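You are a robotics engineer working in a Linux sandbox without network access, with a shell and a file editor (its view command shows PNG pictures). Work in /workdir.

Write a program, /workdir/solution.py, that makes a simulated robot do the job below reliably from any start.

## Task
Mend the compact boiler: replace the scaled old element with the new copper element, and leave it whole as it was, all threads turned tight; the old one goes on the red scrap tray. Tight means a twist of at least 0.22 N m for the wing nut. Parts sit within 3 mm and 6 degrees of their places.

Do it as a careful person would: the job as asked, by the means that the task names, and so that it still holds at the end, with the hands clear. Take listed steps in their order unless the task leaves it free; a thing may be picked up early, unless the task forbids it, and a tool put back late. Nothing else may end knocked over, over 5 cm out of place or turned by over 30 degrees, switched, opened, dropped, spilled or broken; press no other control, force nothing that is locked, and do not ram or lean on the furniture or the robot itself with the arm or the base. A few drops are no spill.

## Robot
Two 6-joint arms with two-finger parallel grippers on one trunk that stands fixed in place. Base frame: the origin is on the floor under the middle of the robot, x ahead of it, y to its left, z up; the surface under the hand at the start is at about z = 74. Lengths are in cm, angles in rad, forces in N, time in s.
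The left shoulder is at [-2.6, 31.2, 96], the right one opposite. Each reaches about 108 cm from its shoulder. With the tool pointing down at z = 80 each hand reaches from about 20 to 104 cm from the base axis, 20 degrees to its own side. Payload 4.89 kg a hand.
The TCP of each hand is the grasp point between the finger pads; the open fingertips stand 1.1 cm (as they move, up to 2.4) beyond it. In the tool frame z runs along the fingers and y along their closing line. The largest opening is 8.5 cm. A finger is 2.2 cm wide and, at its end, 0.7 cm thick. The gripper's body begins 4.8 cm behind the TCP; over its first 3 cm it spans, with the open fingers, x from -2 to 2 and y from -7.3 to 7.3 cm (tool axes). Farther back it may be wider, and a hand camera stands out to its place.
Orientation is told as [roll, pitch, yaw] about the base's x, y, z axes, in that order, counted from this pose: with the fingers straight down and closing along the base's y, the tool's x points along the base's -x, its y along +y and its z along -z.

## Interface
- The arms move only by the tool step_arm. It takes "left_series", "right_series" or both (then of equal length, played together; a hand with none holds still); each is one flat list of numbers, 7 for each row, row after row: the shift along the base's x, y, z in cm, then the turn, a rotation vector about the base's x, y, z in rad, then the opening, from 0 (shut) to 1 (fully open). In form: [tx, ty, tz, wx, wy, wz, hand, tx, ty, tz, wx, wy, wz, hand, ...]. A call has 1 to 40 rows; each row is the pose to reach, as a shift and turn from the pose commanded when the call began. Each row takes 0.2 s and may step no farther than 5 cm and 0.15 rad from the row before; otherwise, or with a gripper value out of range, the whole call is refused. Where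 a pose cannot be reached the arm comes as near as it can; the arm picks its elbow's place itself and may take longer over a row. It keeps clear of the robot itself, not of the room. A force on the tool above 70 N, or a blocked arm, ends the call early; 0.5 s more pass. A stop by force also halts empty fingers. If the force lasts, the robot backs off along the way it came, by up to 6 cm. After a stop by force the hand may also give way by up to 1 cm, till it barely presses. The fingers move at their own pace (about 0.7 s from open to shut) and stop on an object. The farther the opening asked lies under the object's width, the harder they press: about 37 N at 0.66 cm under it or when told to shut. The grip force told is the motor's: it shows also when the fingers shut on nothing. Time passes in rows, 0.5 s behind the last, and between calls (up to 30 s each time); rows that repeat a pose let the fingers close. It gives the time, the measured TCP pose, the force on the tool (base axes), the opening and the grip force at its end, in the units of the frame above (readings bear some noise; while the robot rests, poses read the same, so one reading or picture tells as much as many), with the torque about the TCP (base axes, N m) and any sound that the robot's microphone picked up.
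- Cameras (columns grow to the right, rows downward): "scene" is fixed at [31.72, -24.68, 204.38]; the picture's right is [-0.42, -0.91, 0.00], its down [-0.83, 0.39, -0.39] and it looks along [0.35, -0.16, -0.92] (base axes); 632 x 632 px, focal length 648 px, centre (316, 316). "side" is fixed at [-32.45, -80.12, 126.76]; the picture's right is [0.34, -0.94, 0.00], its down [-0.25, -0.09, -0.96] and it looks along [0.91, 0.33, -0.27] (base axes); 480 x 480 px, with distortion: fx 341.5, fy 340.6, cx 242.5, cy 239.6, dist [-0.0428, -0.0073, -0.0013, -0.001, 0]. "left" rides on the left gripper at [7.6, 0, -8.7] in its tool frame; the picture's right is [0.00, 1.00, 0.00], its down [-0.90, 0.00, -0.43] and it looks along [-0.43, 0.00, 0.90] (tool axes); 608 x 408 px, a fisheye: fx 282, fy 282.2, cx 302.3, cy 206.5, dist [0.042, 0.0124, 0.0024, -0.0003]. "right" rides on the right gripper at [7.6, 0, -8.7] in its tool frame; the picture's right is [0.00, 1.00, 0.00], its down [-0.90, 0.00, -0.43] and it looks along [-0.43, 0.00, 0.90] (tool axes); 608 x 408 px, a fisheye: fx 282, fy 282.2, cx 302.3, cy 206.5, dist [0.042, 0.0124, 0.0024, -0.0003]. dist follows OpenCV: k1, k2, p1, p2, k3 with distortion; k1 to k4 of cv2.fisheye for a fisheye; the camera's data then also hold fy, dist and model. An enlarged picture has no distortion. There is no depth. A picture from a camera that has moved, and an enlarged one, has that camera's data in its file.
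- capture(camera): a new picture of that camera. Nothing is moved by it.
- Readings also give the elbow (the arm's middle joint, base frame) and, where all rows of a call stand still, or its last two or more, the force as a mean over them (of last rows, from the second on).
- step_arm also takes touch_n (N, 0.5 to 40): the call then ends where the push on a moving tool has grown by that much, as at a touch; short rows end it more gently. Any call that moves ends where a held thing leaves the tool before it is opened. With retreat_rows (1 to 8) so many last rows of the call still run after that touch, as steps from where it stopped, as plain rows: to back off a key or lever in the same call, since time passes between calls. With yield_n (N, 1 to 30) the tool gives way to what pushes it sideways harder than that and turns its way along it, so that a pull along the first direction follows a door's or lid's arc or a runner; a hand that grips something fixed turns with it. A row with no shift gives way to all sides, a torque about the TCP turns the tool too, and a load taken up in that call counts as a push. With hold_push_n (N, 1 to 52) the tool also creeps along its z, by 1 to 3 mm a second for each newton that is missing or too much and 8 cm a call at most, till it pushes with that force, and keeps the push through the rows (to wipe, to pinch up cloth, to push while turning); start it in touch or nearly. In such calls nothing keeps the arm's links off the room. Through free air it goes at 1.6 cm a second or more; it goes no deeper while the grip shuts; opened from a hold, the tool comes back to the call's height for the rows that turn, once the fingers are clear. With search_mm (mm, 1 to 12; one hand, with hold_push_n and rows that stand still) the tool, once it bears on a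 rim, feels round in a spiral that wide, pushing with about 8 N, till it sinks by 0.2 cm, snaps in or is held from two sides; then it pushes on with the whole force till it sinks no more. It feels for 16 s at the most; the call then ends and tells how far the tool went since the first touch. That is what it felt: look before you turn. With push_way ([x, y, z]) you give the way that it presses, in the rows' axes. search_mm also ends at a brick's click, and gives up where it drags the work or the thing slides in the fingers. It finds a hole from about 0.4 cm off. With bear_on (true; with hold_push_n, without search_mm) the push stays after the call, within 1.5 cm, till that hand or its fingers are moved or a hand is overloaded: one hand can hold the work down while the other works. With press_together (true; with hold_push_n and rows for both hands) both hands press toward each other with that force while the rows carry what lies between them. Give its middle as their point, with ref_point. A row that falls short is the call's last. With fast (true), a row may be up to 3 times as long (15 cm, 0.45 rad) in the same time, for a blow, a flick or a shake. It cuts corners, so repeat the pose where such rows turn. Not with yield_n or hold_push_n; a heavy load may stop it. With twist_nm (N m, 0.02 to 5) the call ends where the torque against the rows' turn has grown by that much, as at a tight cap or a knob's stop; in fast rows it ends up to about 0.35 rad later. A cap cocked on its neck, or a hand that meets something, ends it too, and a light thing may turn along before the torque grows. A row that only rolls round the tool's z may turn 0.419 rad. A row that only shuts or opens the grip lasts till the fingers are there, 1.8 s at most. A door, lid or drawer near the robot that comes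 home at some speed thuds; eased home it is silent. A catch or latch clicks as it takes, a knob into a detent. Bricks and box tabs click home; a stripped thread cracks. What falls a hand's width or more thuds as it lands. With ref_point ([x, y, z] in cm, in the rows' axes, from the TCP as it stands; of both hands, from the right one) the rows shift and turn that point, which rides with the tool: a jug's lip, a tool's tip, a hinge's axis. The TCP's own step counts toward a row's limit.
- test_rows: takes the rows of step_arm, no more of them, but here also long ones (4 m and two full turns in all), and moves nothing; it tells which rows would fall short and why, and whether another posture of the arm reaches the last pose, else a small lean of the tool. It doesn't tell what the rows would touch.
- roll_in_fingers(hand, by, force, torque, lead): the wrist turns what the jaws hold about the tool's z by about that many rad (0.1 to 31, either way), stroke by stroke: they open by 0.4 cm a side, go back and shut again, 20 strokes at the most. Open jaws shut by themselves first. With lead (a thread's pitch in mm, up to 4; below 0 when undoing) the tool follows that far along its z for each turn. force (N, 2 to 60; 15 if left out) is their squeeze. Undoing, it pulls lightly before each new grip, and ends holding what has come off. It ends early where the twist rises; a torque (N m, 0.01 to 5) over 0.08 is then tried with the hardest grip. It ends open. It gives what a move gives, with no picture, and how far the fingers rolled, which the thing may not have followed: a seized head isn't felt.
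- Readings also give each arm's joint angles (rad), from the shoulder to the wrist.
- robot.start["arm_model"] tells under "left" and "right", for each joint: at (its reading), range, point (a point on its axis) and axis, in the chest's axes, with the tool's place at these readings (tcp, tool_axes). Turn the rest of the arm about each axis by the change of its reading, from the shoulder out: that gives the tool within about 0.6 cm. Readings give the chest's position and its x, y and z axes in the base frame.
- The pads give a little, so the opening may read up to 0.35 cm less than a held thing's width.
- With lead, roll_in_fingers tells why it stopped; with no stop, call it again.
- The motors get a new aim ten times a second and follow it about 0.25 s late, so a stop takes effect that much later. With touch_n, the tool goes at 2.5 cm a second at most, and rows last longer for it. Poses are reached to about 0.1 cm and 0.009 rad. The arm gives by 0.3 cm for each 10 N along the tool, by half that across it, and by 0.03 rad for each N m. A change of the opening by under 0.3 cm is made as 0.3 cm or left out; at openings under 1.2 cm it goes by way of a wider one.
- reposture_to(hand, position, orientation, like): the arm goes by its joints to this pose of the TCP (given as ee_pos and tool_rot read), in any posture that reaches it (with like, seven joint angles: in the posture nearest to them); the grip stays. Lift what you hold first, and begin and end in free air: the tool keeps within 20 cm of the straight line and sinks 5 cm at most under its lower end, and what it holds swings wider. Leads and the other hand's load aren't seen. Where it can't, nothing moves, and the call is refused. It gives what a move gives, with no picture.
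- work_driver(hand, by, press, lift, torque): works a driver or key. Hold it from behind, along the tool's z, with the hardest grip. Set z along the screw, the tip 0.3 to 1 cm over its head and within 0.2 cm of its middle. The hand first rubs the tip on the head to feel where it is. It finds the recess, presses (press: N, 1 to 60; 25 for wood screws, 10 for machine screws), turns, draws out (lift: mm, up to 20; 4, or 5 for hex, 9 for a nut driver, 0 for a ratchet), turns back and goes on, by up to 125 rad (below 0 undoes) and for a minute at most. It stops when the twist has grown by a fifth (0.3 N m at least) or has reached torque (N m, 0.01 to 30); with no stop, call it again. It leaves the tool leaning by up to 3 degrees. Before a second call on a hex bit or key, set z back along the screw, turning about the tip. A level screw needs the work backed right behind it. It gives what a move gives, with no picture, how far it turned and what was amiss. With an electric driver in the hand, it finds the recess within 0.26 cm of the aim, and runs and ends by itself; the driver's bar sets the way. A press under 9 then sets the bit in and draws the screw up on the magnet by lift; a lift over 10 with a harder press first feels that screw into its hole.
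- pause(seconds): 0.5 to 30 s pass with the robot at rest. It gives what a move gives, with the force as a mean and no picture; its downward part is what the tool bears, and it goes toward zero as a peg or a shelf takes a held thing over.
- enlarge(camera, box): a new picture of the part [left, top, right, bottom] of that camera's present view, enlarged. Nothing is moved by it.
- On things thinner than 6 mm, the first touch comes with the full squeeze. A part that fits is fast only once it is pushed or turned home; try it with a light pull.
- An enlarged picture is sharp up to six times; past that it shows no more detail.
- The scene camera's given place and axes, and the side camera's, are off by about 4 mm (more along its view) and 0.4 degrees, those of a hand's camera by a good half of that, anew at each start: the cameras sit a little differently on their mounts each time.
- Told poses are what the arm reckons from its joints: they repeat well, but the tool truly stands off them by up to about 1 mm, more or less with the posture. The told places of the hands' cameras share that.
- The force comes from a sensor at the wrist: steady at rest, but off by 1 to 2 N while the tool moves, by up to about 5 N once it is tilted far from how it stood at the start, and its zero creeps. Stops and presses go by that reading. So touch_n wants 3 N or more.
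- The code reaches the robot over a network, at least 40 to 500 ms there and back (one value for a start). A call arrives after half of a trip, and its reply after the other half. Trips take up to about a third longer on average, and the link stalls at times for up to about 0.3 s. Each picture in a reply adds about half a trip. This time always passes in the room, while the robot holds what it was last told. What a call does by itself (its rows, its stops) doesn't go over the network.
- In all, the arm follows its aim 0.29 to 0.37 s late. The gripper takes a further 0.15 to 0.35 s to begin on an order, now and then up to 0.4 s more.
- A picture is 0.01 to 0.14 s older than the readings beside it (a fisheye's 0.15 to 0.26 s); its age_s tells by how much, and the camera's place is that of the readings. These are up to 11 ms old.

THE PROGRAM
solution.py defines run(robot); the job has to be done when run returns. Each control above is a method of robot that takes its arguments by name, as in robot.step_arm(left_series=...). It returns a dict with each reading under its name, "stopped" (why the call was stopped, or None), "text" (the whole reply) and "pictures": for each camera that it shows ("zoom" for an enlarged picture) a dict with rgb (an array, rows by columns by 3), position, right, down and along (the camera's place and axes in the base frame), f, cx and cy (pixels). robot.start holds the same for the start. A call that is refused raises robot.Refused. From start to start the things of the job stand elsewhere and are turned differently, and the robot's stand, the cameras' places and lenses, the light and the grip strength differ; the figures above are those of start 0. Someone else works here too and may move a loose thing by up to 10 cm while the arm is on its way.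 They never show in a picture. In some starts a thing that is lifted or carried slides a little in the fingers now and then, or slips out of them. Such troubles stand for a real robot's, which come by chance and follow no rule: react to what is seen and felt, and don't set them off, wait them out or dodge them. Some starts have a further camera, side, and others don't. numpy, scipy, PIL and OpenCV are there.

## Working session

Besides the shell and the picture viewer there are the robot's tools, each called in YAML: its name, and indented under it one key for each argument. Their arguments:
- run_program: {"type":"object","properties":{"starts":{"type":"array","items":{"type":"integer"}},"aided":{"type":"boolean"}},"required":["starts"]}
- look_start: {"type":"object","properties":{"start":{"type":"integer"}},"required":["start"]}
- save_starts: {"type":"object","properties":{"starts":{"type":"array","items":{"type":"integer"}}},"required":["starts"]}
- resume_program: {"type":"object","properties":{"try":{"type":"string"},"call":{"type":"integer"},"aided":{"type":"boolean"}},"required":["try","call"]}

Start 0 reads:
t: 0.0
left_ee_pos: [38.8, -1.43, 121.03]
left_tool_rot: [0.0, 0.0, 0.002]
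left_ft_force: [-0.2, 0.1, -0.1]
left_ft_torque: [-0.01, -0.03, 0.0]
left_opening: 8.52
left_grasp_force: 0.0
left_joint angles: [0.675, 0.098, 0.0, 1.295, 1.393, 1.571, 0.675]
left_elbow: [8.79, 38.88, 138.29]
right_ee_pos: [48.6, -47.85, 118.84]
right_tool_rot: [0.0, 0.0, 0.0]
right_ft_force: [-0.1, 0.2, -0.3]
right_ft_torque: [-0.03, -0.01, 0.0]
right_opening: 8.52
right_grasp_force: 0.1
right_joint angles: [-0.454, -0.19, 0.0, 1.625, 1.435, 1.571, -0.454]
right_elbow: [-0.9, -37.9, 137.7]
chest position: [0.02, 0.0, 95.99]
chest axes: [[1.0, 0.0003, 0.0], [-0.0003, 1.0, 0.0], [0.0, 0.0, 1.0]]
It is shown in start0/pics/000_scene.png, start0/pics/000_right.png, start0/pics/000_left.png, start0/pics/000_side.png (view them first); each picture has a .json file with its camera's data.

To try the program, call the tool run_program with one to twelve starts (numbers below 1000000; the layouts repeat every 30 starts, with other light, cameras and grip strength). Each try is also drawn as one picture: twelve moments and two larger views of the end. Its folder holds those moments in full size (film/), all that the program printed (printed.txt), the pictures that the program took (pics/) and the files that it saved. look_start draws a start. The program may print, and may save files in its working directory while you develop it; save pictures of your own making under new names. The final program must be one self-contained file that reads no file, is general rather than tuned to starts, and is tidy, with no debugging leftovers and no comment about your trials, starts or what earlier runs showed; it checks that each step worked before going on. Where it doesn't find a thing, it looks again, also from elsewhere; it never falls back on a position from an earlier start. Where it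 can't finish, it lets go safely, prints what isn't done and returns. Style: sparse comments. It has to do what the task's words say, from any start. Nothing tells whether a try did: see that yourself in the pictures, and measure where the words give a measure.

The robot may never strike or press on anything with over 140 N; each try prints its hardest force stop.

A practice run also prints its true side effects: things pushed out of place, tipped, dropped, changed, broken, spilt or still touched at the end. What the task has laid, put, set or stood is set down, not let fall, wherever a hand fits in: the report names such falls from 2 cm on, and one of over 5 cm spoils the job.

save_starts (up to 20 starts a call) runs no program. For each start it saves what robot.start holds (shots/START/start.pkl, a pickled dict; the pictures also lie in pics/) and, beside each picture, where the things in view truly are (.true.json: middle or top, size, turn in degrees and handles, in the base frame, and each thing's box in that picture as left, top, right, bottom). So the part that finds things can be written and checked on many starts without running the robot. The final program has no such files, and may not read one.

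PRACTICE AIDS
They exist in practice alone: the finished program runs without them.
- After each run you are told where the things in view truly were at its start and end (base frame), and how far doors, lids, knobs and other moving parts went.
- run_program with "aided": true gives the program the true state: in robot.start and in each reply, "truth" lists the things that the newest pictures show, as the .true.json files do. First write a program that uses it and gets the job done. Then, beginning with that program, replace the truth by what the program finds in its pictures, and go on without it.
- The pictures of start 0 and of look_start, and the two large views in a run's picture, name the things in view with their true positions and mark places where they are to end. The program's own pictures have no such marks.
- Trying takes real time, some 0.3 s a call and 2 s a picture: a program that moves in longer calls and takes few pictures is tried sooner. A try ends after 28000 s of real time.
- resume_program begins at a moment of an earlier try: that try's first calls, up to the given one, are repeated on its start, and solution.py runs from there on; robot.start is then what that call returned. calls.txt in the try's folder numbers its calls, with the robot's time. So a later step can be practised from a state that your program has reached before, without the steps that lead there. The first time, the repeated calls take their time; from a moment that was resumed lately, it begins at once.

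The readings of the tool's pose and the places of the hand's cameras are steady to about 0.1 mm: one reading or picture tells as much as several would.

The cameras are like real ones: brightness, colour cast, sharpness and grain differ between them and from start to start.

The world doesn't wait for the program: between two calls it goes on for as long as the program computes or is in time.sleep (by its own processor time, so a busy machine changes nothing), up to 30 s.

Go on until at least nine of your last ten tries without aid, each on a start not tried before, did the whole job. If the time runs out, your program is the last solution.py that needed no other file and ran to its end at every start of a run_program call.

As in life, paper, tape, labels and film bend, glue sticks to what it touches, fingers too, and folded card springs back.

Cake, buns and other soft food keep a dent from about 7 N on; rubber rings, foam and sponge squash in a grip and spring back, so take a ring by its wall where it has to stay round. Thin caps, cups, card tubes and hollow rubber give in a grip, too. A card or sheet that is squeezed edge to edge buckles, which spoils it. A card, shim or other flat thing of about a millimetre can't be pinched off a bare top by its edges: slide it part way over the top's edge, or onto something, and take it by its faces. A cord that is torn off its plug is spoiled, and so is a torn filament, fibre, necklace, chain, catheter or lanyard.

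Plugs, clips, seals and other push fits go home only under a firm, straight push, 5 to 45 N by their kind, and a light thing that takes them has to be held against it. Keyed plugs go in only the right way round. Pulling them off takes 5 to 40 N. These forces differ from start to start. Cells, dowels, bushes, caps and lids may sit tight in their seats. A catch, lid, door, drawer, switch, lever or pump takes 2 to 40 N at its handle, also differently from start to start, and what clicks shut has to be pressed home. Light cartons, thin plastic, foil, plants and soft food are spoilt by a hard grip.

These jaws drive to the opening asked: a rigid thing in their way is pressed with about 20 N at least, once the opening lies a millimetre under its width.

```bash
cd /workdir; ls -laR . | head -50; for f in start0/pics/*.json; do echo $f; cat $f; echo; done; nproc; free -g; python3 -c "import cv2, scipy, numpy, sys; print(cv2.__version__, scipy.__version__, numpy.__version__, sys.version)"
```

```text
.:
total 16
drwxr-xr-x  4 agent agent 4096 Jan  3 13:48 .
drwxr-xr-x 22 root  root  4096 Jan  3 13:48 ..
drwxr-xr-x  2 agent agent 4096 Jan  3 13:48 pics
drwxr-xr-x  3 agent agent 4096 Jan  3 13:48 start0

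./pics:
total 8
drwxr-xr-x 2 agent agent 4096 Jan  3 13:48 .
drwxr-xr-x 4 agent agent 4096 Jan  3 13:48 ..

./start0:
total 12
drwxr-xr-x 3 agent agent 4096 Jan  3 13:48 .
drwxr-xr-x 4 agent agent 4096 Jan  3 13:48 ..
drwxr-xr-x 2 agent agent 4096 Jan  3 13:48 pics

./start0/pics:
total 1444
drwxr-xr-x 2 agent agent   4096 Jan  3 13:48 .
drwxr-xr-x 3 agent agent   4096 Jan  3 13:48 ..
-rw-r--r-- 1 agent agent    269 Jan  1  1970 000_left.json
-rw-r--r-- 1 agent agent 304104 Jan  1  1970 000_left.png
-rw-r--r-- 1 agent agent    269 Jan  1  1970 000_right.json
-rw-r--r-- 1 agent agent 335834 Jan  1  1970 000_right.png
-rw-r--r-- 1 agent agent    197 Jan  1  1970 000_scene.json
-rw-r--r-- 1 agent agent 479174 Jan  1  1970 000_scene.png
-rw-r--r-- 1 agent agent    277 Jan  1  1970 000_side.json
-rw-r--r-- 1 agent agent 330886 Jan  1  1970 000_side.png
start0/pics/000_left.json
{"position": [31.17, -1.37, 129.75], "right": [-0.0009, 1.0, -0.0001], "down": [0.9028, 0.0009, 0.4301], "along": [0.4301, 0.0003, -0.9028], "f": 282.0, "cx": 302.3, "cy": 206.5, "fy": 282.2, "dist": [0.042, 0.0124, 0.0024, -0.0003], "model": "fisheye", "age_s": 0.197}
start0/pics/000_right.json
{"position": [41.12, -47.83, 127.52], "right": [0.0009, 1.0, 0.0001], "down": [0.9025, -0.0008, 0.4308], "along": [0.4308, -0.0003, -0.9025], "f": 282.0, "cx": 302.3, "cy": 206.5, "fy": 282.2, "dist": [0.042, 0.0124, 0.0024, -0.0003], "model": "fisheye", "age_s": 0.17}
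start0/pics/000_scene.json
{"position": [31.72, -24.68, 204.38], "right": [-0.4226, -0.9063, 0.0], "down": [-0.8345, 0.3891, -0.3902], "along": [0.3536, -0.1649, -0.9207], "f": 648.0, "cx": 316.0, "cy": 316.0, "age_s": 0.03}
start0/pics/000_side.json
{"position": [-32.45, -80.12, 126.76], "right": [0.3384, -0.941, 0.0], "down": [-0.2541, -0.0914, -0.9628], "along": [0.9061, 0.3258, -0.2701], "f": 341.5, "cx": 242.5, "cy": 239.6, "fy": 340.6, "dist": [-0.0428, -0.0073, -0.0013, -0.001, 0], "model": "radial", "age_s": 0.043}
2
               total        used        free      shared  buff/cache   available
Mem:               3           0           3           0           0           3
Swap:              0           0           0
4.12.0 1.16.1 2.3.5 3.13.15 (main, Aug  5 2026, 12:25:43) [GCC 15.3.0]
```

View /workdir/start0/pics/000_scene.png

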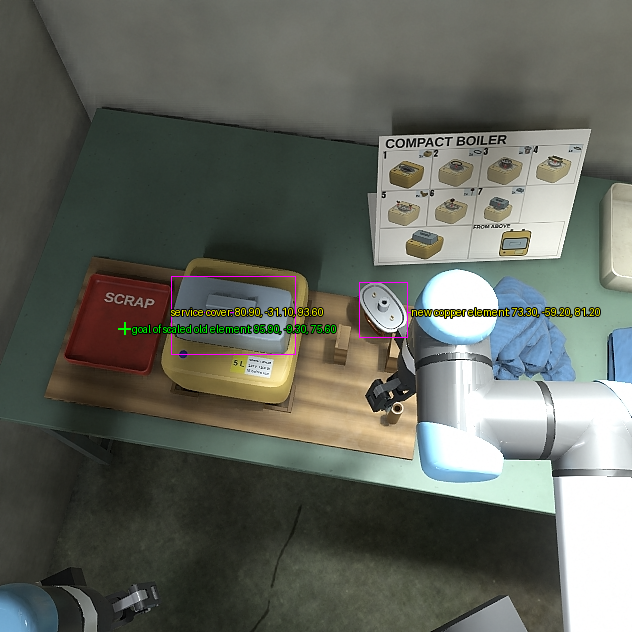

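View /workdir/start0/pics/000_right.png

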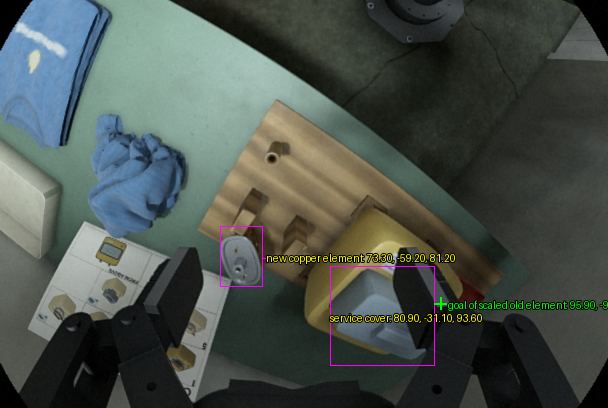

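View /workdir/start0/pics/000_left.png

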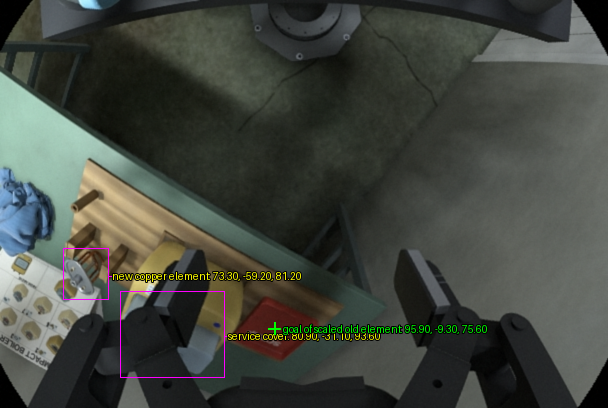

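View /workdir/start0/pics/000_side.png

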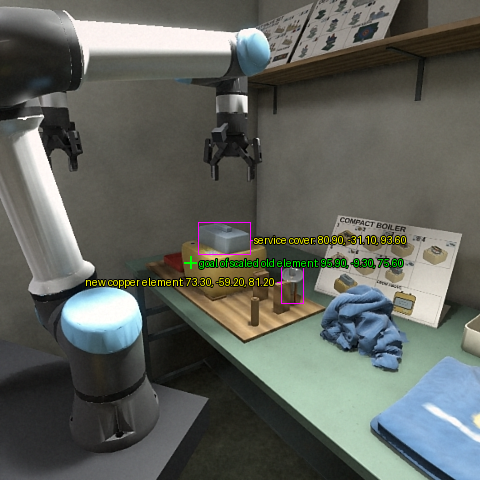

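```bash
cd /workdir; cat > solution.py <<'E'
from PIL import Image
def run(robot):
    print({k:v for k,v in robot.start.items() if k not in('pictures',)})
    print([m for m in dir(robot) if not m.startswith('__')])
    for i,(cam,box) in enumerate([('scene',[365,120,600,270]),('scene',[375,140,485,230]),('scene',[475,135,585,225]),('scene',[375,185,485,270]),('scene',[470,180,570,265]),('scene',[160,250,320,410]),('scene',[320,270,430,430]),('side',[160,200,340,350]),('right',[190,100,330,300])]):
        r=robot.enlarge(camera=cam,box=box)
        print(r.keys(), r['text'])
        p=r['pictures']['zoom']
        print({k:v for k,v in p.items() if k!='rgb'},p['rgb'].shape)
E
```

```text
(no output)
```

run_program:
  starts: [0]
  aided: true

```text
start 0: the program ran to its end; ended at 1 s after 9 calls; force stops 0; side effects: none; picture: runs/001_start0/film.png
truly, at the start (base frame, cm): new copper element middle [73.3, -59.2, 81.2], turned -171.0 degrees; service cover middle [80.9, -31.1, 93.6], turned -125.0 degrees; red scrap tray top [95.9, -9.3, 75.6], turned -125.0 degrees
truly, at the end (base frame, cm): new copper element middle [73.3, -59.2, 81.2], turned -171.0 degrees; service cover middle [80.9, -31.1, 93.6], turned -125.0 degrees; red scrap tray top [95.9, -9.3, 75.6], turned -125.0 degrees
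ray([ 0.3536, -0.1649, -0.9207]), 'f': 3723.0, 'cx': -913.5, 'cy': 1097.4, 'age_s': 0.02} (632, 632, 3)
dict_keys(['stopped', 'text', '5.75 times; it has an f, cx and cy of its own', 'truth', 'pictures']) 5.75 times; it has an f, cx and cy of its own
{'position': array([ 31.72, -24.68, 204.38]), 'right': array([-0.4226, -0.9063,  0.    ]), 'down': array([-0.8345,  0.3891, -0.3902]), 'along': array([ 0.3536, -0.1649, -0.9207]), 'f': 3723.0, 'cx': -339.0, 'cy': 824.5, 'age_s': 0.044} (632, 632, 3)
dict_keys(['stopped', 'text', '6.32 times; it has an f, cx and cy of its own', 'truth', 'pictures']) 6.32 times; it has an f, cx and cy of its own
{'position': array([ 31.72, -24.68, 204.38]), 'right': array([-0.4226, -0.9063,  0.    ]), 'down': array([-0.8345,  0.3891, -0.3902]), 'along': array([ 0.3536, -0.1649, -0.9207]), 'f': 4095.3, 'cx': -973.3, 'cy': 906.9, 'age_s': 0.044} (632, 632, 3)
dict_keys(['stopped', 'text', '3.95 times; it has an f, cx and cy of its own', 'truth', 'pictures']) 3.95 times; it has an f, cx and cy of its own
{'position': array([ 31.72, -24.68, 204.38]), 'right': array([-0.4226, -0.9063,  0.    ]), 'down': array([-0.8345,  0.3891, -0.3902]), 'along': array([ 0.3536, -0.1649, -0.9207]), 'f': 2559.5, 'cx': 616.2, 'cy': 260.7, 'age_s': 0.044} (632, 632, 3)
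dict_keys(['stopped', 'text', '3.95 times; it has an f, cx and cy of its own', 'truth', 'pictures']) 3.95 times; it has an f, cx and cy of its own
{'position': array([ 31.72, -24.68, 204.38]), 'right': array([-0.4226, -0.9063,  0.    ]), 'down': array([-0.8345,  0.3891, -0.3902]), 'along': array([ 0.3536, -0.1649, -0.9207]), 'f': 2559.5, 'cx': 82.9, 'cy': 181.7, 'age_s': 0.044} (632, 632, 3)
dict_keys(['stopped', 'text', '2.64 times; it has an f, cx and cy of its own', 'truth', 'pictures']) 2.64 times; it has an f, cx and cy of its own
{'position': array([-32.45, -80.12, 126.76]), 'right': array([ 0.3384, -0.941 ,  0.    ]), 'down': array([-0.2541, -0.0914, -0.9628]), 'along': array([ 0.9061,  0.3258, -0.2701]), 'f': 902.9, 'cx': 219.5, 'cy': 144.6, 'age_s': 0.047} (480, 480, 3)
dict_keys(['stopped', 'text', '2.79 times; it has an f, cx and cy of its own', 'truth', 'pictures']) 2.79 times; it has an f, cx and cy of its own
{'position': array([ 41.1 , -47.83, 127.53]), 'right': array([ 1.1e-03,  1.0e+00, -1.0e-04]), 'down': array([ 9.024e-01, -9.000e-04,  4.309e-01]), 'along': array([ 4.309e-01, -6.000e-04, -9.024e-01]), 'f': 786.6, 'cx': 435.1, 'cy': 325.2, 'age_s': 0.175} (608, 608, 3)
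```

save_starts:
  starts: [0,1,2,3,4,5,6,7,8,9,10,11,12,13,14]

```text
shots/0: start.pkl, pics/000_scene.true.json, pics/000_right.true.json, pics/000_left.true.json, pics/000_side.true.json
shots/1: start.pkl, pics/000_scene.true.json, pics/000_right.true.json, pics/000_left.true.json, pics/000_side.true.json
shots/2: start.pkl, pics/000_scene.true.json, pics/000_right.true.json, pics/000_left.true.json, pics/000_side.true.json
shots/3: start.pkl, pics/000_scene.true.json, pics/000_right.true.json, pics/000_left.true.json, pics/000_side.true.json
shots/4: start.pkl, pics/000_scene.true.json, pics/000_right.true.json, pics/000_left.true.json, pics/000_side.true.json
shots/5: start.pkl, pics/000_scene.true.json, pics/000_right.true.json, pics/000_left.true.json, pics/000_side.true.json
shots/6: start.pkl, pics/000_scene.true.json, pics/000_right.true.json, pics/000_left.true.json, pics/000_side.true.json
shots/7: start.pkl, pics/000_scene.true.json, pics/000_right.true.json, pics/000_left.true.json, pics/000_side.true.json
shots/8: start.pkl, pics/000_scene.true.json, pics/000_right.true.json, pics/000_left.true.json
shots/9: start.pkl, pics/000_scene.true.json, pics/000_right.true.json, pics/000_left.true.json, pics/000_side.true.json
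shots/10: start.pkl, pics/000_scene.true.json, pics/000_right.true.json, pics/000_left.true.json, pics/000_side.true.json
shots/11: start.pkl, pics/000_scene.true.json, pics/000_right.true.json, pics/000_left.true.json
shots/12: start.pkl, pics/000_scene.true.json, pics/000_right.true.json, pics/000_left.true.json, pics/000_side.true.json
shots/13: start.pkl, pics/000_scene.true.json, pics/000_right.true.json, pics/000_left.true.json, pics/000_side.true.json
shots/14: start.pkl, pics/000_scene.true.json, pics/000_right.true.json, pics/000_left.true.json
```

```bash
cd /workdir; ls -R runs | head -60; head -c 9000 runs/001_start0/printed.txt; cat runs/001_start0/calls.txt
```

```text
runs:
001_start0

runs/001_start0:
calls.txt
film
film.png
pics
printed.txt
solution.py

runs/001_start0/film:
00_0s.png
01_0s.png
02_0s.png
03_0s.png
04_0s.png
05_0s.png
06_1s.png
07_1s.png
08_1s.png
09_1s.png
10_1s.png
11_1s.png

runs/001_start0/pics:
000_left.json
000_left.png
000_right.json
000_right.png
000_scene.json
000_scene.png
000_side.json
000_side.png
001_zoom.json
001_zoom.png
002_zoom.json
002_zoom.png
003_zoom.json
003_zoom.png
004_zoom.json
004_zoom.png
005_zoom.json
005_zoom.png
006_zoom.json
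006_zoom.png
007_zoom.json
007_zoom.png
008_zoom.json
008_zoom.png
009_zoom.json
009_zoom.png
{'stopped': None, 'text': 't: 0.0\nleft_ee_pos: [38.8, -1.43, 121.03]\nleft_tool_rot: [0.0, 0.0, 0.002]\nleft_ft_force: [-0.2, 0.1, -0.1]\nleft_ft_torque: [-0.01, -0.03, 0.0]\nleft_opening: 8.52\nleft_grasp_force: 0.0\nleft_joint angles: [0.675, 0.098, 0.0, 1.295, 1.393, 1.571, 0.675]\nleft_elbow: [8.79, 38.88, 138.29]\nright_ee_pos: [48.6, -47.85, 118.84]\nright_tool_rot: [0.0, 0.0, 0.0]\nright_ft_force: [-0.1, 0.2, -0.3]\nright_ft_torque: [-0.03, -0.01, 0.0]\nright_opening: 8.52\nright_grasp_force: 0.1\nright_joint angles: [-0.454, -0.19, 0.0, 1.625, 1.435, 1.571, -0.454]\nright_elbow: [-0.9, -37.9, 137.7]\nchest position: [0.02, 0.0, 95.99]\nchest axes: [[1.0, 0.0003, 0.0], [-0.0003, 1.0, 0.0], [0.0, 0.0, 1.0]]', 't': 0.0, 'left_ee_pos': [38.8, -1.43, 121.03], 'left_tool_rot': [0.0, 0.0, 0.002], 'left_ft_force': [-0.2, 0.1, -0.1], 'left_ft_torque': [-0.01, -0.03, 0.0], 'left_opening': 8.52, 'left_grasp_force': 0.0, 'left_joint angles': [0.675, 0.098, 0.0, 1.295, 1.393, 1.571, 0.675], 'left_elbow': [8.79, 38.88, 138.29], 'right_ee_pos': [48.6, -47.85, 118.84], 'right_tool_rot': [0.0, 0.0, 0.0], 'right_ft_force': [-0.1, 0.2, -0.3], 'right_ft_torque': [-0.03, -0.01, 0.0], 'right_opening': 8.52, 'right_grasp_force': 0.1, 'right_joint angles': [-0.454, -0.19, 0.0, 1.625, 1.435, 1.571, -0.454], 'right_elbow': [-0.9, -37.9, 137.7], 'chest position': [0.02, 0.0, 95.99], 'chest axes': [[1.0, 0.0003, 0.0], [-0.0003, 1.0, 0.0], [0.0, 0.0, 1.0]], 'truth': [{'name': 'new copper element', 'centre': [73.3, -59.2, 81.2], 'size': [11.6, 7.2, 12.3], 'yaw': -171.0, 'tilt': 1, 'foot_top_z': [74.9, 87.5]}, {'name': 'service cover', 'centre': [80.9, -31.1, 93.6], 'size': [21.4, 11.0, 8.3], 'yaw':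 -125.0, 'tilt': 0, 'foot_top_z': [89.4, 97.8]}, {'name': 'red scrap tray', 'top': [95.9, -9.3, 75.6], 'size': [17.0, 19.0], 'yaw': -125.0}], 'arm_model': {'left': {'at': [0.67544, 0.09826, 0.00017, 1.29469, 1.3926, 1.5708, 0.67597], 'range': [[-2.96706, 2.96706], [-1.65806, 1.95477], [0.0, 0.0], [0.03491, 2.86234], [-1.15192, 4.76475], [-2.96706, 2.96706], [-3.05433, 3.05433]], 'point': [[6.0, 42.0, 0.0], [-2.63, 31.23, 0.0], [-2.63, 31.23, 0.0], [8.82, 38.85, 42.3], [38.93, 14.73, 49.23], [30.99, 4.81, 49.23], [38.79, -1.44, 39.23]], 'axis': [[0.0, 0.0, -1.0], [0.6252, 0.7805, 0.0], [0.0, 0.0, 0.0], [0.6252, 0.7805, 0.0], [-0.6252, -0.7805, 0.0], [0.7805, -0.6252, -0.0003], [0.0003, -0.0002, 1.0]], 'slides': [False, False, False, False, False, False, False], 'tcp': [38.79, -1.43, 25.02], 'tool_axes': [[-1.0, -0.0006, 0.0003], [-0.0006, 1.0, 0.0002], [-0.0003, 0.0002, -1.0]]}, 'right': {'at': [-0.45413, -0.18937, 0.0, 1.62455, 1.43536, 1.57027, -0.45344], 'range': [[-2.96706, 2.96706], [-1.65806, 1.95477], [0.0, 0.0], [0.03491, 2.86234], [-1.15192, 4.76475], [-2.96706, 2.96706], [-3.05433, 3.05433]], 'point': [[6.0, -42.0, 0.0], [12.05, -29.6, 0.0], [12.05, -29.6, 0.0], [-0.88, -37.86, 41.74], [34.02, -54.9, 47.04], [39.59, -43.48, 47.04], [48.58, -47.87, 37.05]], 'axis': [[0.0, 0.0, 1.0], [0.4386, 0.8987, 0.0], [0.0, 0.0, 0.0], [0.4386, 0.8987, 0.0], [-0.4386, -0.8987, 0.0], [-0.8987, 0.4386, -0.0003], [0.0005, 0.0004, -1.0]], 'slides': [False, False, False, False, False, False, False], 'tcp': [48.59, -47.86, 22.84], 'tool_axes': [[-1.0, 0.0007, -0.0005], [0.0007, 1.0, 0.0004], [0.0005, 0.0004, -1.0]]}}}
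['Refused', '_answer', '_n', 'start']
dict_keys(['stopped', 'text', '2.69 times; it has an f, cx and cy of its own', 'truth', 'pictures']) 2.69 times; it has an f, cx and cy of its own
{'position': array([ 31.72, -24.68, 204.38]), 'right': array([-0.4226, -0.9063,  0.    ]), 'down': array([-0.8345,  0.3891, -0.3902]), 'along': array([ 0.3536, -0.1649, -0.9207]), 'f': 1742.7, 'cx': -131.8, 'cy': 641.4, 'age_s': 0.033} (632, 632, 3)
dict_keys(['stopped', 'text', '5.75 times; it has an f, cx and cy of its own', 'truth', 'pictures']) 5.75 times; it has an f, cx and cy of its own
{'position': array([ 31.72, -24.68, 204.38]), 'right': array([-0.4226, -0.9063,  0.    ]), 'down': array([-0.8345,  0.3891, -0.3902]), 'along': array([ 0.3536, -0.1649, -0.9207]), 'f': 3723.0, 'cx': -339.0, 'cy': 1068.7, 'age_s': 0.043} (632, 632, 3)
dict_keys(['stopped', 'text', '5.75 times; it has an f, cx and cy of its own', 'truth', 'pictures']) 5.75 times; it has an f, cx and cy of its own
{'position': array([ 31.72, -24.68, 204.38]), 'right': array([-0.4226, -0.9063,  0.    ]), 'down': array([-0.8345,  0.3891, -0.3902]), 'along': array([ 0.3536, -0.1649, -0.9207]), 'f': 3723.0, 'cx': -913.5, 'cy': 1097.4, 'age_s': 0.02} (632, 632, 3)
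dict_keys(['stopped', 'text', '5.75 times; it has an f, cx and cy of its own', 'truth', 'pictures']) 5.75 times; it has an f, cx and cy of its own
{'position': array([ 31.72, -24.68, 204.38]), 'right': array([-0.4226, -0.9063,  0.    ]), 'down': array([-0.8345,  0.3891, -0.3902]), 'along': array([ 0.3536, -0.1649, -0.9207]), 'f': 3723.0, 'cx': -339.0, 'cy': 824.5, 'age_s': 0.044} (632, 632, 3)
dict_keys(['stopped', 'text', '6.32 times; it has an f, cx and cy of its own', 'truth', 'pictures']) 6.32 times; it has an f, cx and cy of its own
{'position': array([ 31.72, -24.68, 204.38]), 'right': array([-0.4226, -0.9063,  0.    ]), 'down': array([-0.8345,  0.3891, -0.3902]), 'along': array([ 0.3536, -0.1649, -0.9207]), 'f': 4095.3, 'cx': -973.3, 'cy': 906.9, 'age_s': 0.044} (632, 632, 3)
dict_keys(['stopped', 'text', '3.95 times; it has an f, cx and cy of its own', 'truth', 'pictures']) 3.95 times; it has an f, cx and cy of its own
{'position': array([ 31.72, -24.68, 204.38]), 'right': array([-0.4226, -0.9063,  0.    ]), 'down': array([-0.8345,  0.3891, -0.3902]), 'along': array([ 0.3536, -0.1649, -0.9207]), 'f': 2559.5, 'cx': 616.2, 'cy': 260.7, 'age_s': 0.044} (632, 632, 3)
dict_keys(['stopped', 'text', '3.95 times; it has an f, cx and cy of its own', 'truth', 'pictures']) 3.95 times; it has an f, cx and cy of its own
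{'position': array([ 31.72, -24.68, 204.38]), 'right': array([-0.4226, -0.9063,  0.    ]), 'down': array([-0.8345,  0.3891, -0.3902]), 'along': array([ 0.3536, -0.1649, -0.9207]), 'f': 2559.5, 'cx': 82.9, 'cy': 181.7, 'age_s': 0.044} (632, 632, 3)
dict_keys(['stopped', 'text', '2.64 times; it has an f, cx and cy of its own', 'truth', 'pictures']) 2.64 times; it has an f, cx and cy of its own
{'position': array([-32.45, -80.12, 126.76]), 'right': array([ 0.3384, -0.941 ,  0.    ]), 'down': array([-0.2541, -0.0914, -0.9628]), 'along': array([ 0.9061,  0.3258, -0.2701]), 'f': 902.9, 'cx': 219.5, 'cy': 144.6, 'age_s': 0.047} (480, 480, 3)
dict_keys(['stopped', 'text', '2.79 times; it has an f, cx and cy of its own', 'truth', 'pictures']) 2.79 times; it has an f, cx and cy of its own
{'position': array([ 41.1 , -47.83, 127.53]), 'right': array([ 1.1e-03,  1.0e+00, -1.0e-04]), 'down': array([ 9.024e-01, -9.000e-04,  4.309e-01]), 'along': array([ 4.309e-01, -6.000e-04, -9.024e-01]), 'f': 786.6, 'cx': 435.1, 'cy': 325.2, 'age_s': 0.175} (608, 608, 3)
1 0.1 s enlarge
2 0.2 s enlarge
3 0.3 s enlarge
4 0.4 s enlarge
5 0.5 s enlarge
6 0.6 s enlarge
7 0.7 s enlarge
8 0.8 s enlarge
9 0.9 s enlarge
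```

View /workdir/runs/001_start0/pics/001_zoom.png

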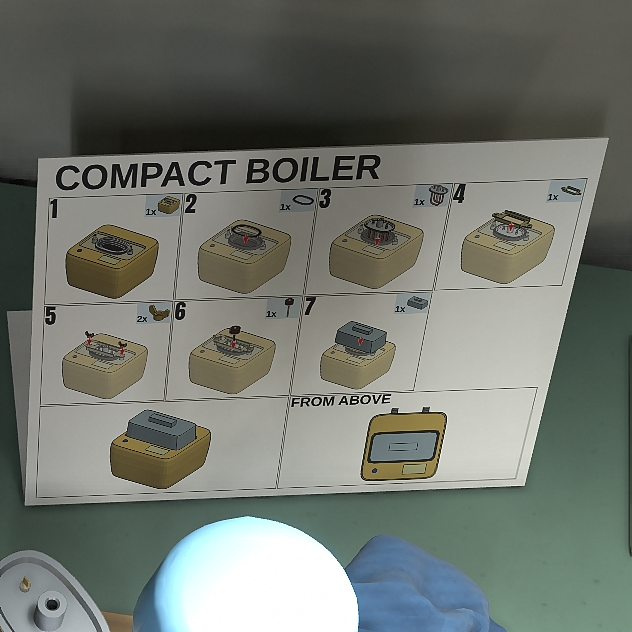

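View /workdir/runs/001_start0/pics/002_zoom.png

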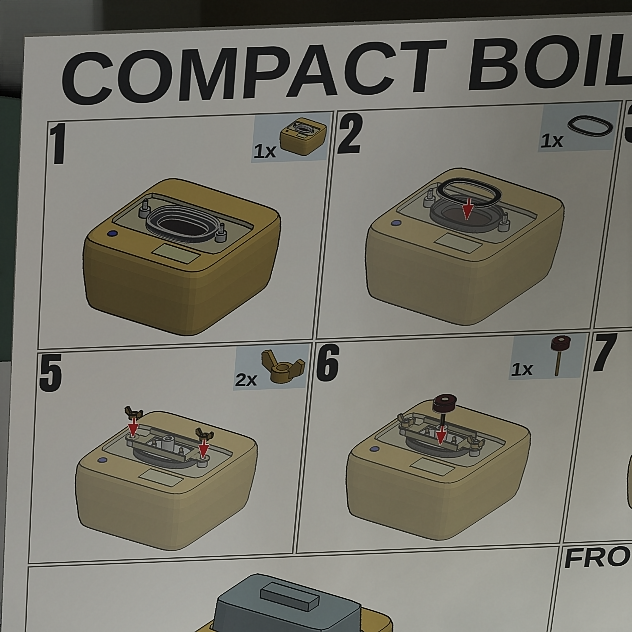

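View /workdir/runs/001_start0/pics/003_zoom.png

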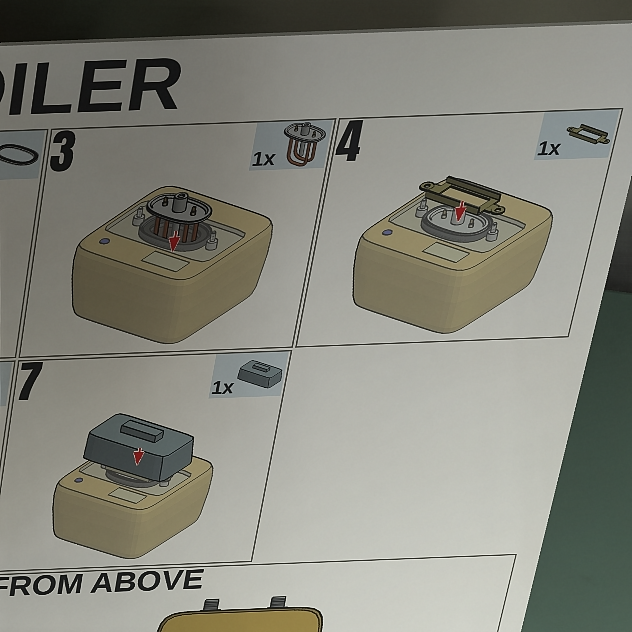

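View /workdir/runs/001_start0/pics/006_zoom.png

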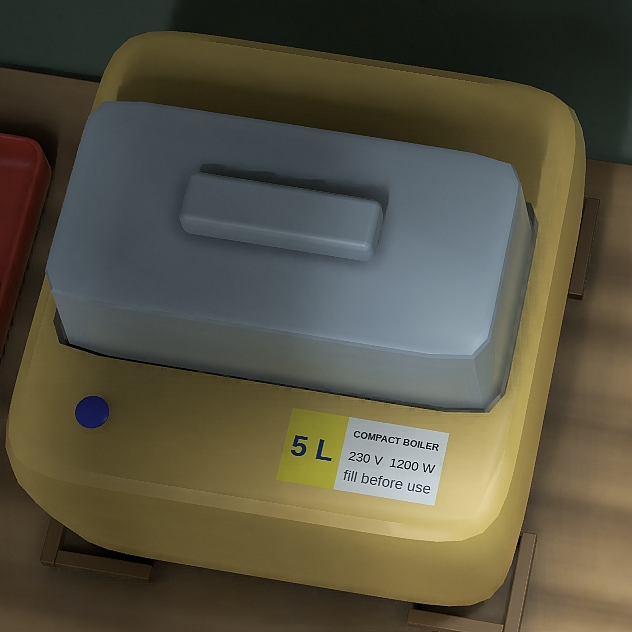

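View /workdir/runs/001_start0/pics/007_zoom.png

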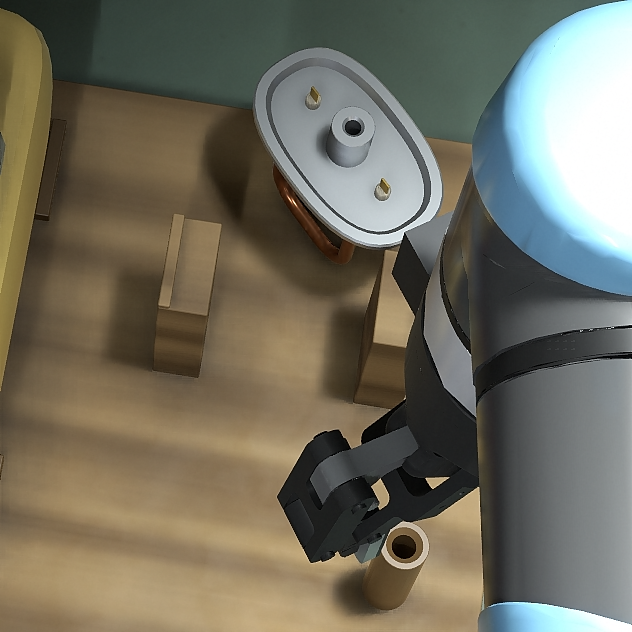

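View /workdir/runs/001_start0/pics/008_zoom.png

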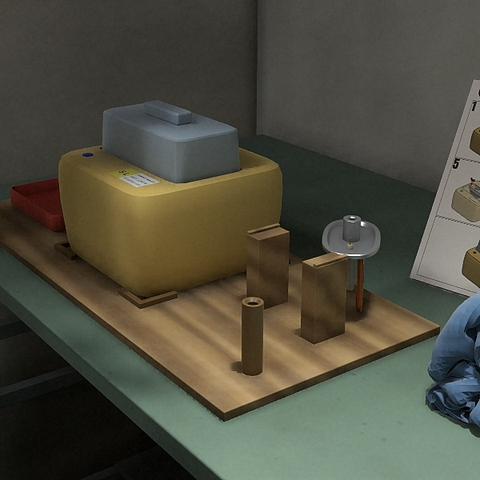

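```bash
cd /workdir; cat > /tmp/m.py <<'E'
import pickle,json,numpy as np
from PIL import Image
ims=[]
for i in range(15):
    s=pickle.load(open(f'shots/{i}/start.pkl','rb'))
    t=json.load(open(f'shots/{i}/pics/000_scene.true.json'))
    print(i,s['left_ee_pos'],s['right_ee_pos'],s['chest position'],s['left_tool_rot'],s['right_tool_rot'], s['pictures']['scene']['position'],s['pictures']['scene']['f'],s['pictures']['scene']['rgb'].shape)
    tt=t if isinstance(t,list) else t.get('things',t)
    for x in tt: print('    ',x)
    ims.append(s['pictures']['scene']['rgb'])
for k in range(0,15,6):
    W=Image.new('RGB',(632*3,632*2))
    for j,im in enumerate(ims[k:k+6]):
        W.paste(Image.fromarray(im),((j%3)*632,(j//3)*632))
    W.save(f'/tmp/m{k}.png')
E
python3 /tmp/m.py
```

```text
0 [38.8, -1.43, 121.03] [48.6, -47.85, 118.84] [0.02, 0.0, 95.99] [0.0, 0.0, 0.002] [0.0, 0.0, 0.0] [ 31.72 -24.68 204.38] 648.0 (632, 632, 3)
     {'name': 'new copper element', 'centre': [73.3, -59.2, 81.2], 'size': [11.6, 7.2, 12.3], 'yaw': -171.0, 'tilt': 1, 'foot_top_z': [74.9, 87.5], 'box': [359, 282, 407, 337]}
     {'name': 'service cover', 'centre': [80.9, -31.1, 93.6], 'size': [21.4, 11.0, 8.3], 'yaw': -125.0, 'tilt': 0, 'foot_top_z': [89.4, 97.8], 'box': [171, 276, 295, 354]}
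     {'name': 'red scrap tray', 'top': [95.9, -9.3, 75.6], 'size': [17.0, 19.0], 'yaw': -125.0}
1 [52.02, 43.44, 118.61] [46.9, -7.13, 115.64] [-0.01, 0.01, 95.99] [0.0, 0.0, 0.0] [0.004, 0.0, -0.003] [ 37.74  59.26 182.17] 780.6 (632, 632, 3)
     {'name': 'new copper element', 'centre': [96.5, -5.8, 81.2], 'size': [11.6, 7.2, 12.3], 'yaw': 107.0, 'tilt': 1, 'foot_top_z': [74.9, 87.5], 'box': [423, 237, 482, 300]}
     {'name': 'service cover', 'centre': [87.7, 20.6, 93.6], 'size': [21.4, 11.0, 8.3], 'yaw': -87.0, 'tilt': 0, 'foot_top_z': [89.4, 97.8], 'box': [273, 275, 432, 417]}
     {'name': 'red scrap tray', 'top': [86.3, 47.1, 75.6], 'size': [17.0, 19.0], 'yaw': -87.0}
2 [52.08, 20.84, 113.74] [53.86, -15.67, 117.93] [0.0, -0.02, 95.99] [0.0, 0.0, -0.002] [0.002, 0.002, -0.001] [ 62.18   1.48 192.97] 641.5 (632, 632, 3)
     {'name': 'new copper element', 'centre': [88.9, -29.5, 79.2], 'size': [11.6, 7.2, 12.3], 'yaw': -2.0, 'tilt': 80, 'foot_top_z': [72.4, 85.9], 'box': [425, 238, 468, 306]}
     {'name': 'service cover', 'centre': [82.7, -0.9, 93.6], 'size': [21.4, 11.0, 8.3], 'yaw': -103.0, 'tilt': 0, 'foot_top_z': [89.4, 97.8], 'box': [233, 281, 369, 358]}
     {'name': 'red scrap tray', 'top': [88.9, 24.8, 75.6], 'size': [17.0, 19.0], 'yaw': -103.0}
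3 [46.2, 10.67, 119.41] [63.95, -43.84, 111.64] [-0.0, 0.0, 96.0] [0.0, 0.0, 0.0] [0.0, 0.0, 0.0] [ 45.51 -26.93 204.21] 595.4 (632, 632, 3)
     {'name': 'new copper element', 'centre': [85.5, -41.3, 81.2], 'size': [11.6, 7.2, 12.3], 'yaw': 91.0, 'tilt': 1, 'foot_top_z': [74.9, 87.5], 'box': [344, 282, 399, 319]}
     {'name': 'service cover', 'centre': [82.4, -11.9, 93.6], 'size': [21.4, 11.0, 8.3], 'yaw': -102.0, 'tilt': 0, 'foot_top_z': [89.4, 97.8], 'box': [169, 272, 286, 345]}
     {'name': 'red scrap tray', 'top': [88.1, 14.0, 75.6], 'size': [17.0, 19.0], 'yaw': -102.0}
     {'name': 'blue t-shirt', 'centre': [81.3, -67.7, 78.4], 'corners': [[71.8, -80.7, 74.7], [87.4, -79.4, 74.2], [89.1, -61.7, 80.1], [74.1, -58.8, 74.3]], 'top_z': 88.4, 'own_corners': [[72.0, -66.5, 74.3], [82.8, -66.1, 74.2], [70.7, -78.6, 75.2], [75.9, -60.4, 74.1]], 'lies_open': 0.12, 'neck': [91.4, -73.2, 74.4], 'box': [457, 266, 550, 370]}
4 [51.07, 31.06, 121.36] [54.89, -11.39, 113.1] [0.01, -0.02, 96.0] [0.0, 0.0, 0.0] [0.002, 0.0, 0.0] [-6.0000e-02  2.3000e-01  1.5142e+02] 288.4 (632, 632, 3)
     {'name': 'new copper element', 'centre': [74.5, -16.6, 81.2], 'size': [11.6, 7.2, 12.3], 'yaw': 101.0, 'tilt': 1, 'foot_top_z': [74.9, 87.5], 'box': [356, 312, 390, 342]}
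     {'name': 'service cover', 'centre': [80.8, 11.0, 93.6], 'size': [21.4, 11.0, 8.3], 'yaw': -92.0, 'tilt': 0, 'foot_top_z': [89.4, 97.8], 'box': [261, 273, 325, 307]}
     {'name': 'red scrap tray', 'top': [81.9, 37.5, 75.6], 'size': [17.0, 19.0], 'yaw': -92.0}
5 [51.01, 38.03, 121.27] [46.27, -10.18, 118.13] [-0.01, 0.0, 96.0] [0.0, 0.002, 0.0] [0.0, 0.002, 0.002] [ 66.76  18.08 198.04] 686.0 (632, 632, 3)
     {'name': 'new copper element', 'centre': [94.1, -12.6, 81.2], 'size': [11.6, 7.2, 12.3], 'yaw': 104.0, 'tilt': 1, 'foot_top_z': [74.9, 87.5], 'box': [407, 195, 471, 250]}
     {'name': 'service cover', 'centre': [84.9, 17.5, 93.6], 'size': [21.4, 11.0, 8.3], 'yaw': -92.0, 'tilt': 0, 'foot_top_z': [89.4, 97.8], 'box': [213, 265, 358, 365]}
     {'name': 'red scrap tray', 'top': [86.0, 44.0, 75.6], 'size': [17.0, 19.0], 'yaw': -92.0}
6 [43.6, 42.99, 112.55] [46.96, -6.47, 117.57] [0.0, -0.0, 95.99] [0.0, 0.0, 0.0] [0.0, 0.002, 0.0] [ 57.16   2.89 197.45] 530.4 (632, 632, 3)
     {'name': 'new copper element', 'centre': [92.2, -3.1, 81.4], 'size': [11.6, 7.2, 12.3], 'yaw': -61.0, 'tilt': 8, 'foot_top_z': [74.6, 88.2], 'box': [407, 328, 461, 365]}
     {'name': 'service cover', 'centre': [81.6, 23.2, 93.6], 'size': [21.4, 11.0, 8.3], 'yaw': -81.0, 'tilt': 0, 'foot_top_z': [89.4, 97.8], 'box': [253, 262, 362, 353]}
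     {'name': 'red scrap tray', 'top': [77.5, 49.4, 75.6], 'size': [17.0, 19.0], 'yaw': -81.0}
7 [62.54, 46.32, 111.38] [46.07, -11.16, 120.47] [0.0, 0.0, 96.01] [0.0, 0.0, 0.0] [-0.002, 0.0, 0.0] [ 60.33  29.68 202.28] 578.6 (632, 632, 3)
     {'name': 'new copper element', 'centre': [99.4, -6.6, 81.2], 'size': [11.6, 7.2, 12.3], 'yaw': -134.0, 'tilt': 1, 'foot_top_z': [74.9, 87.5], 'box': [201, 222, 254, 265]}
     {'name': 'service cover', 'centre': [86.6, 20.3, 93.6], 'size': [21.4, 11.0, 8.3], 'yaw': -85.0, 'tilt': 0, 'foot_top_z': [89.4, 97.8], 'box': [167, 308, 261, 430]}
     {'name': 'red scrap tray', 'top': [84.2, 46.7, 75.6], 'size': [17.0, 19.0], 'yaw': -85.0}
     {'name': 'scrap tray', 'centre': [84.2, 46.7, 76.7], 'size': [18.0, 20.0, 3.0], 'yaw': -85.0, 'tilt': 0, 'foot_top_z': [75.2, 78.2], 'box': [115, 443, 238, 561]}
8 [61.21, 46.17, 110.9] [47.38, -2.65, 114.38] [0.0, 0.01, 95.99] [0.0, -0.002, -0.002] [0.0, 0.0, 0.0] [ 43.09  16.77 189.52] 709.2 (632, 632, 3)
     {'name': 'new copper element', 'centre': [90.1, -2.5, 81.3], 'size': [11.6, 7.2, 12.3], 'yaw': 27.0, 'tilt': 6, 'foot_top_z': [74.6, 88.0], 'box': [434, 281, 491, 354]}
     {'name': 'service cover', 'centre': [80.0, 25.2, 93.6], 'size': [21.4, 11.0, 8.3], 'yaw': -88.0, 'tilt': 0, 'foot_top_z': [89.4, 97.8], 'box': [206, 297, 355, 385]}
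     {'name': 'red scrap tray', 'top': [78.9, 51.6, 75.6], 'size': [17.0, 19.0], 'yaw': -88.0}
     {'name': 'scrap tray', 'centre': [78.9, 51.6, 76.7], 'size': [18.0, 20.0, 3.0], 'yaw': -88.0, 'tilt': 0, 'foot_top_z': [75.2, 78.2], 'box': [69, 307, 189, 430]}
     {'name': 'compact boiler', 'centre': [81.0, 25.2, 83.9], 'size': [25.0, 26.9, 17.4], 'yaw': -88.0, 'tilt': 0, 'foot_top_z': [75.2, 92.6], 'box': [195, 272, 367, 446]}
9 [38.65, 3.39, 121.6] [51.11, -32.85, 120.62] [0.01, 0.01, 96.01] [0.0, 0.0, 0.0] [0.0, 0.002, -0.004] [ 38.56   0.97 199.16] 784.5 (632, 632, 3)
     {'name': 'new copper element', 'centre': [79.4, -51.5, 81.2], 'size': [11.6, 7.2, 12.3], 'yaw': 113.0, 'tilt': 1, 'foot_top_z': [74.9, 87.5], 'box': [412, 260, 467, 328]}
     {'name': 'service cover', 'centre': [84.0, -22.5, 93.6], 'size': [21.4, 11.0, 8.3], 'yaw': -121.0, 'tilt': 0, 'foot_top_z': [89.4, 97.8], 'box': [206, 294, 350, 381]}
     {'name': 'red scrap tray', 'top': [97.7, 0.2, 75.6], 'size': [17.0, 19.0], 'yaw': -121.0}
10 [50.7, 23.89, 119.3] [49.4, -26.53, 116.72] [-0.0, 0.0, 95.99] [0.0, 0.0, 0.0] [0.0, 0.0, 0.0] [ 51.15 -13.2  201.63] 630.6 (632, 632, 3)
     {'name': 'new copper element', 'centre': [69.7, -31.2, 81.2], 'size': [11.6, 7.2, 12.3], 'yaw': 10.0, 'tilt': 1, 'foot_top_z': [74.9, 87.5], 'box': [365, 337, 411, 396]}
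     {'name': 'service cover', 'centre': [81.6, -6.5, 93.6], 'size': [21.4, 11.0, 8.3], 'yaw': -105.0, 'tilt': 0, 'foot_top_z': [89.4, 97.8], 'box': [182, 286, 306, 357]}
     {'name': 'red scrap tray', 'top': [88.4, 19.1, 75.6], 'size': [17.0, 19.0], 'yaw': -105.0}
11 [59.47, 35.34, 112.55] [54.14, -14.53, 113.16] [-0.0, 0.01, 95.99] [0.0, -0.002, -0.003] [0.0, 0.0, 0.0] [ 47.2   54.94 182.74] 743.1 (632, 632, 3)
     {'name': 'new copper element', 'centre': [90.5, -11.3, 81.2], 'size': [11.6, 7.2, 12.3], 'yaw': -179.0, 'tilt': 1, 'foot_top_z': [74.9, 87.5], 'box': [418, 248, 481, 312]}
     {'name': 'service cover', 'centre': [88.4, 15.8, 93.6], 'size': [21.4, 11.0, 8.3], 'yaw': -99.0, 'tilt': 0, 'foot_top_z': [89.4, 97.8], 'box': [258, 281, 415, 417]}
     {'name': 'red scrap tray', 'top': [92.6, 41.9, 75.6], 'size': [17.0, 19.0], 'yaw': -99.0}
12 [62.57, 37.06, 113.75] [53.78, -15.87, 111.65] [-0.01, -0.0, 96.0] [0.0, 0.002, 0.002] [0.0, 0.0, 0.0] [ 61.81   4.24 196.23] 644.4 (632, 632, 3)
     {'name': 'new copper element', 'centre': [94.1, -17.1, 81.2], 'size': [11.6, 7.2, 12.3], 'yaw': 4.0, 'tilt': 1, 'foot_top_z': [74.9, 87.5], 'box': [430, 249, 471, 312]}
     {'name': 'service cover', 'centre': [81.2, 11.4, 93.6], 'size': [21.4, 11.0, 8.3], 'yaw': -87.0, 'tilt': 0, 'foot_top_z': [89.4, 97.8], 'box': [216, 298, 348, 369]}
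     {'name': 'red scrap tray', 'top': [79.7, 37.8, 75.6], 'size': [17.0, 19.0], 'yaw': -87.0}
     {'name': 'scrap tray', 'centre': [79.7, 37.8, 76.7], 'size': [18.0, 20.0, 3.0], 'yaw': -87.0, 'tilt': 0, 'foot_top_z': [75.2, 78.2], 'box': [93, 294, 198, 402]}
     {'name': 'compact boiler', 'centre': [82.2, 11.4, 83.9], 'size': [25.0, 26.9, 17.4], 'yaw': -87.0, 'tilt': 0, 'foot_top_z': [75.2, 92.6], 'box': [210, 265, 358, 413]}
13 [47.0, 5.85, 114.4] [46.93, -30.75, 121.75] [-0.02, 0.0, 96.0] [0.0, 0.0, 0.0] [0.002, -0.002, 0.0] [ 15.87 -29.17 232.81] 748.3 (632, 632, 3)
     {'name': 'new copper element', 'centre': [66.0, -40.3, 81.2], 'size': [11.6, 7.2, 12.3], 'yaw': -90.0, 'tilt': 1, 'foot_top_z': [74.9, 87.5], 'box': [328, 371, 368, 410]}
     {'name': 'service cover', 'centre': [87.7, -20.0, 93.6], 'size': [21.4, 11.0, 8.3], 'yaw': -122.0, 'tilt': 0, 'foot_top_z': [89.4, 97.8], 'box': [178, 245, 287, 334]}
     {'name': 'red scrap tray', 'top': [101.8, 2.4, 75.6], 'size': [17.0, 19.0], 'yaw': -122.0}
14 [52.15, 34.79, 120.17] [46.74, -8.23, 117.48] [0.03, 0.01, 96.0] [0.0, 0.002, 0.0] [0.003, 0.002, 0.0] [ 39.27  59.43 181.52] 776.7 (632, 632, 3)
     {'name': 'new copper element', 'centre': [75.8, -7.1, 81.2], 'size': [11.6, 7.2, 12.3], 'yaw': -138.0, 'tilt': 1, 'foot_top_z': [74.9, 87.5]}
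     {'name': 'service cover', 'centre': [84.8, 20.1, 93.6], 'size': [21.4, 11.0, 8.3], 'yaw': -96.0, 'tilt': 0, 'foot_top_z': [89.4, 97.8], 'box': [273, 283, 435, 420]}
     {'name': 'red scrap tray', 'top': [87.6, 46.5, 75.6], 'size': [17.0, 19.0], 'yaw': -96.0}
```

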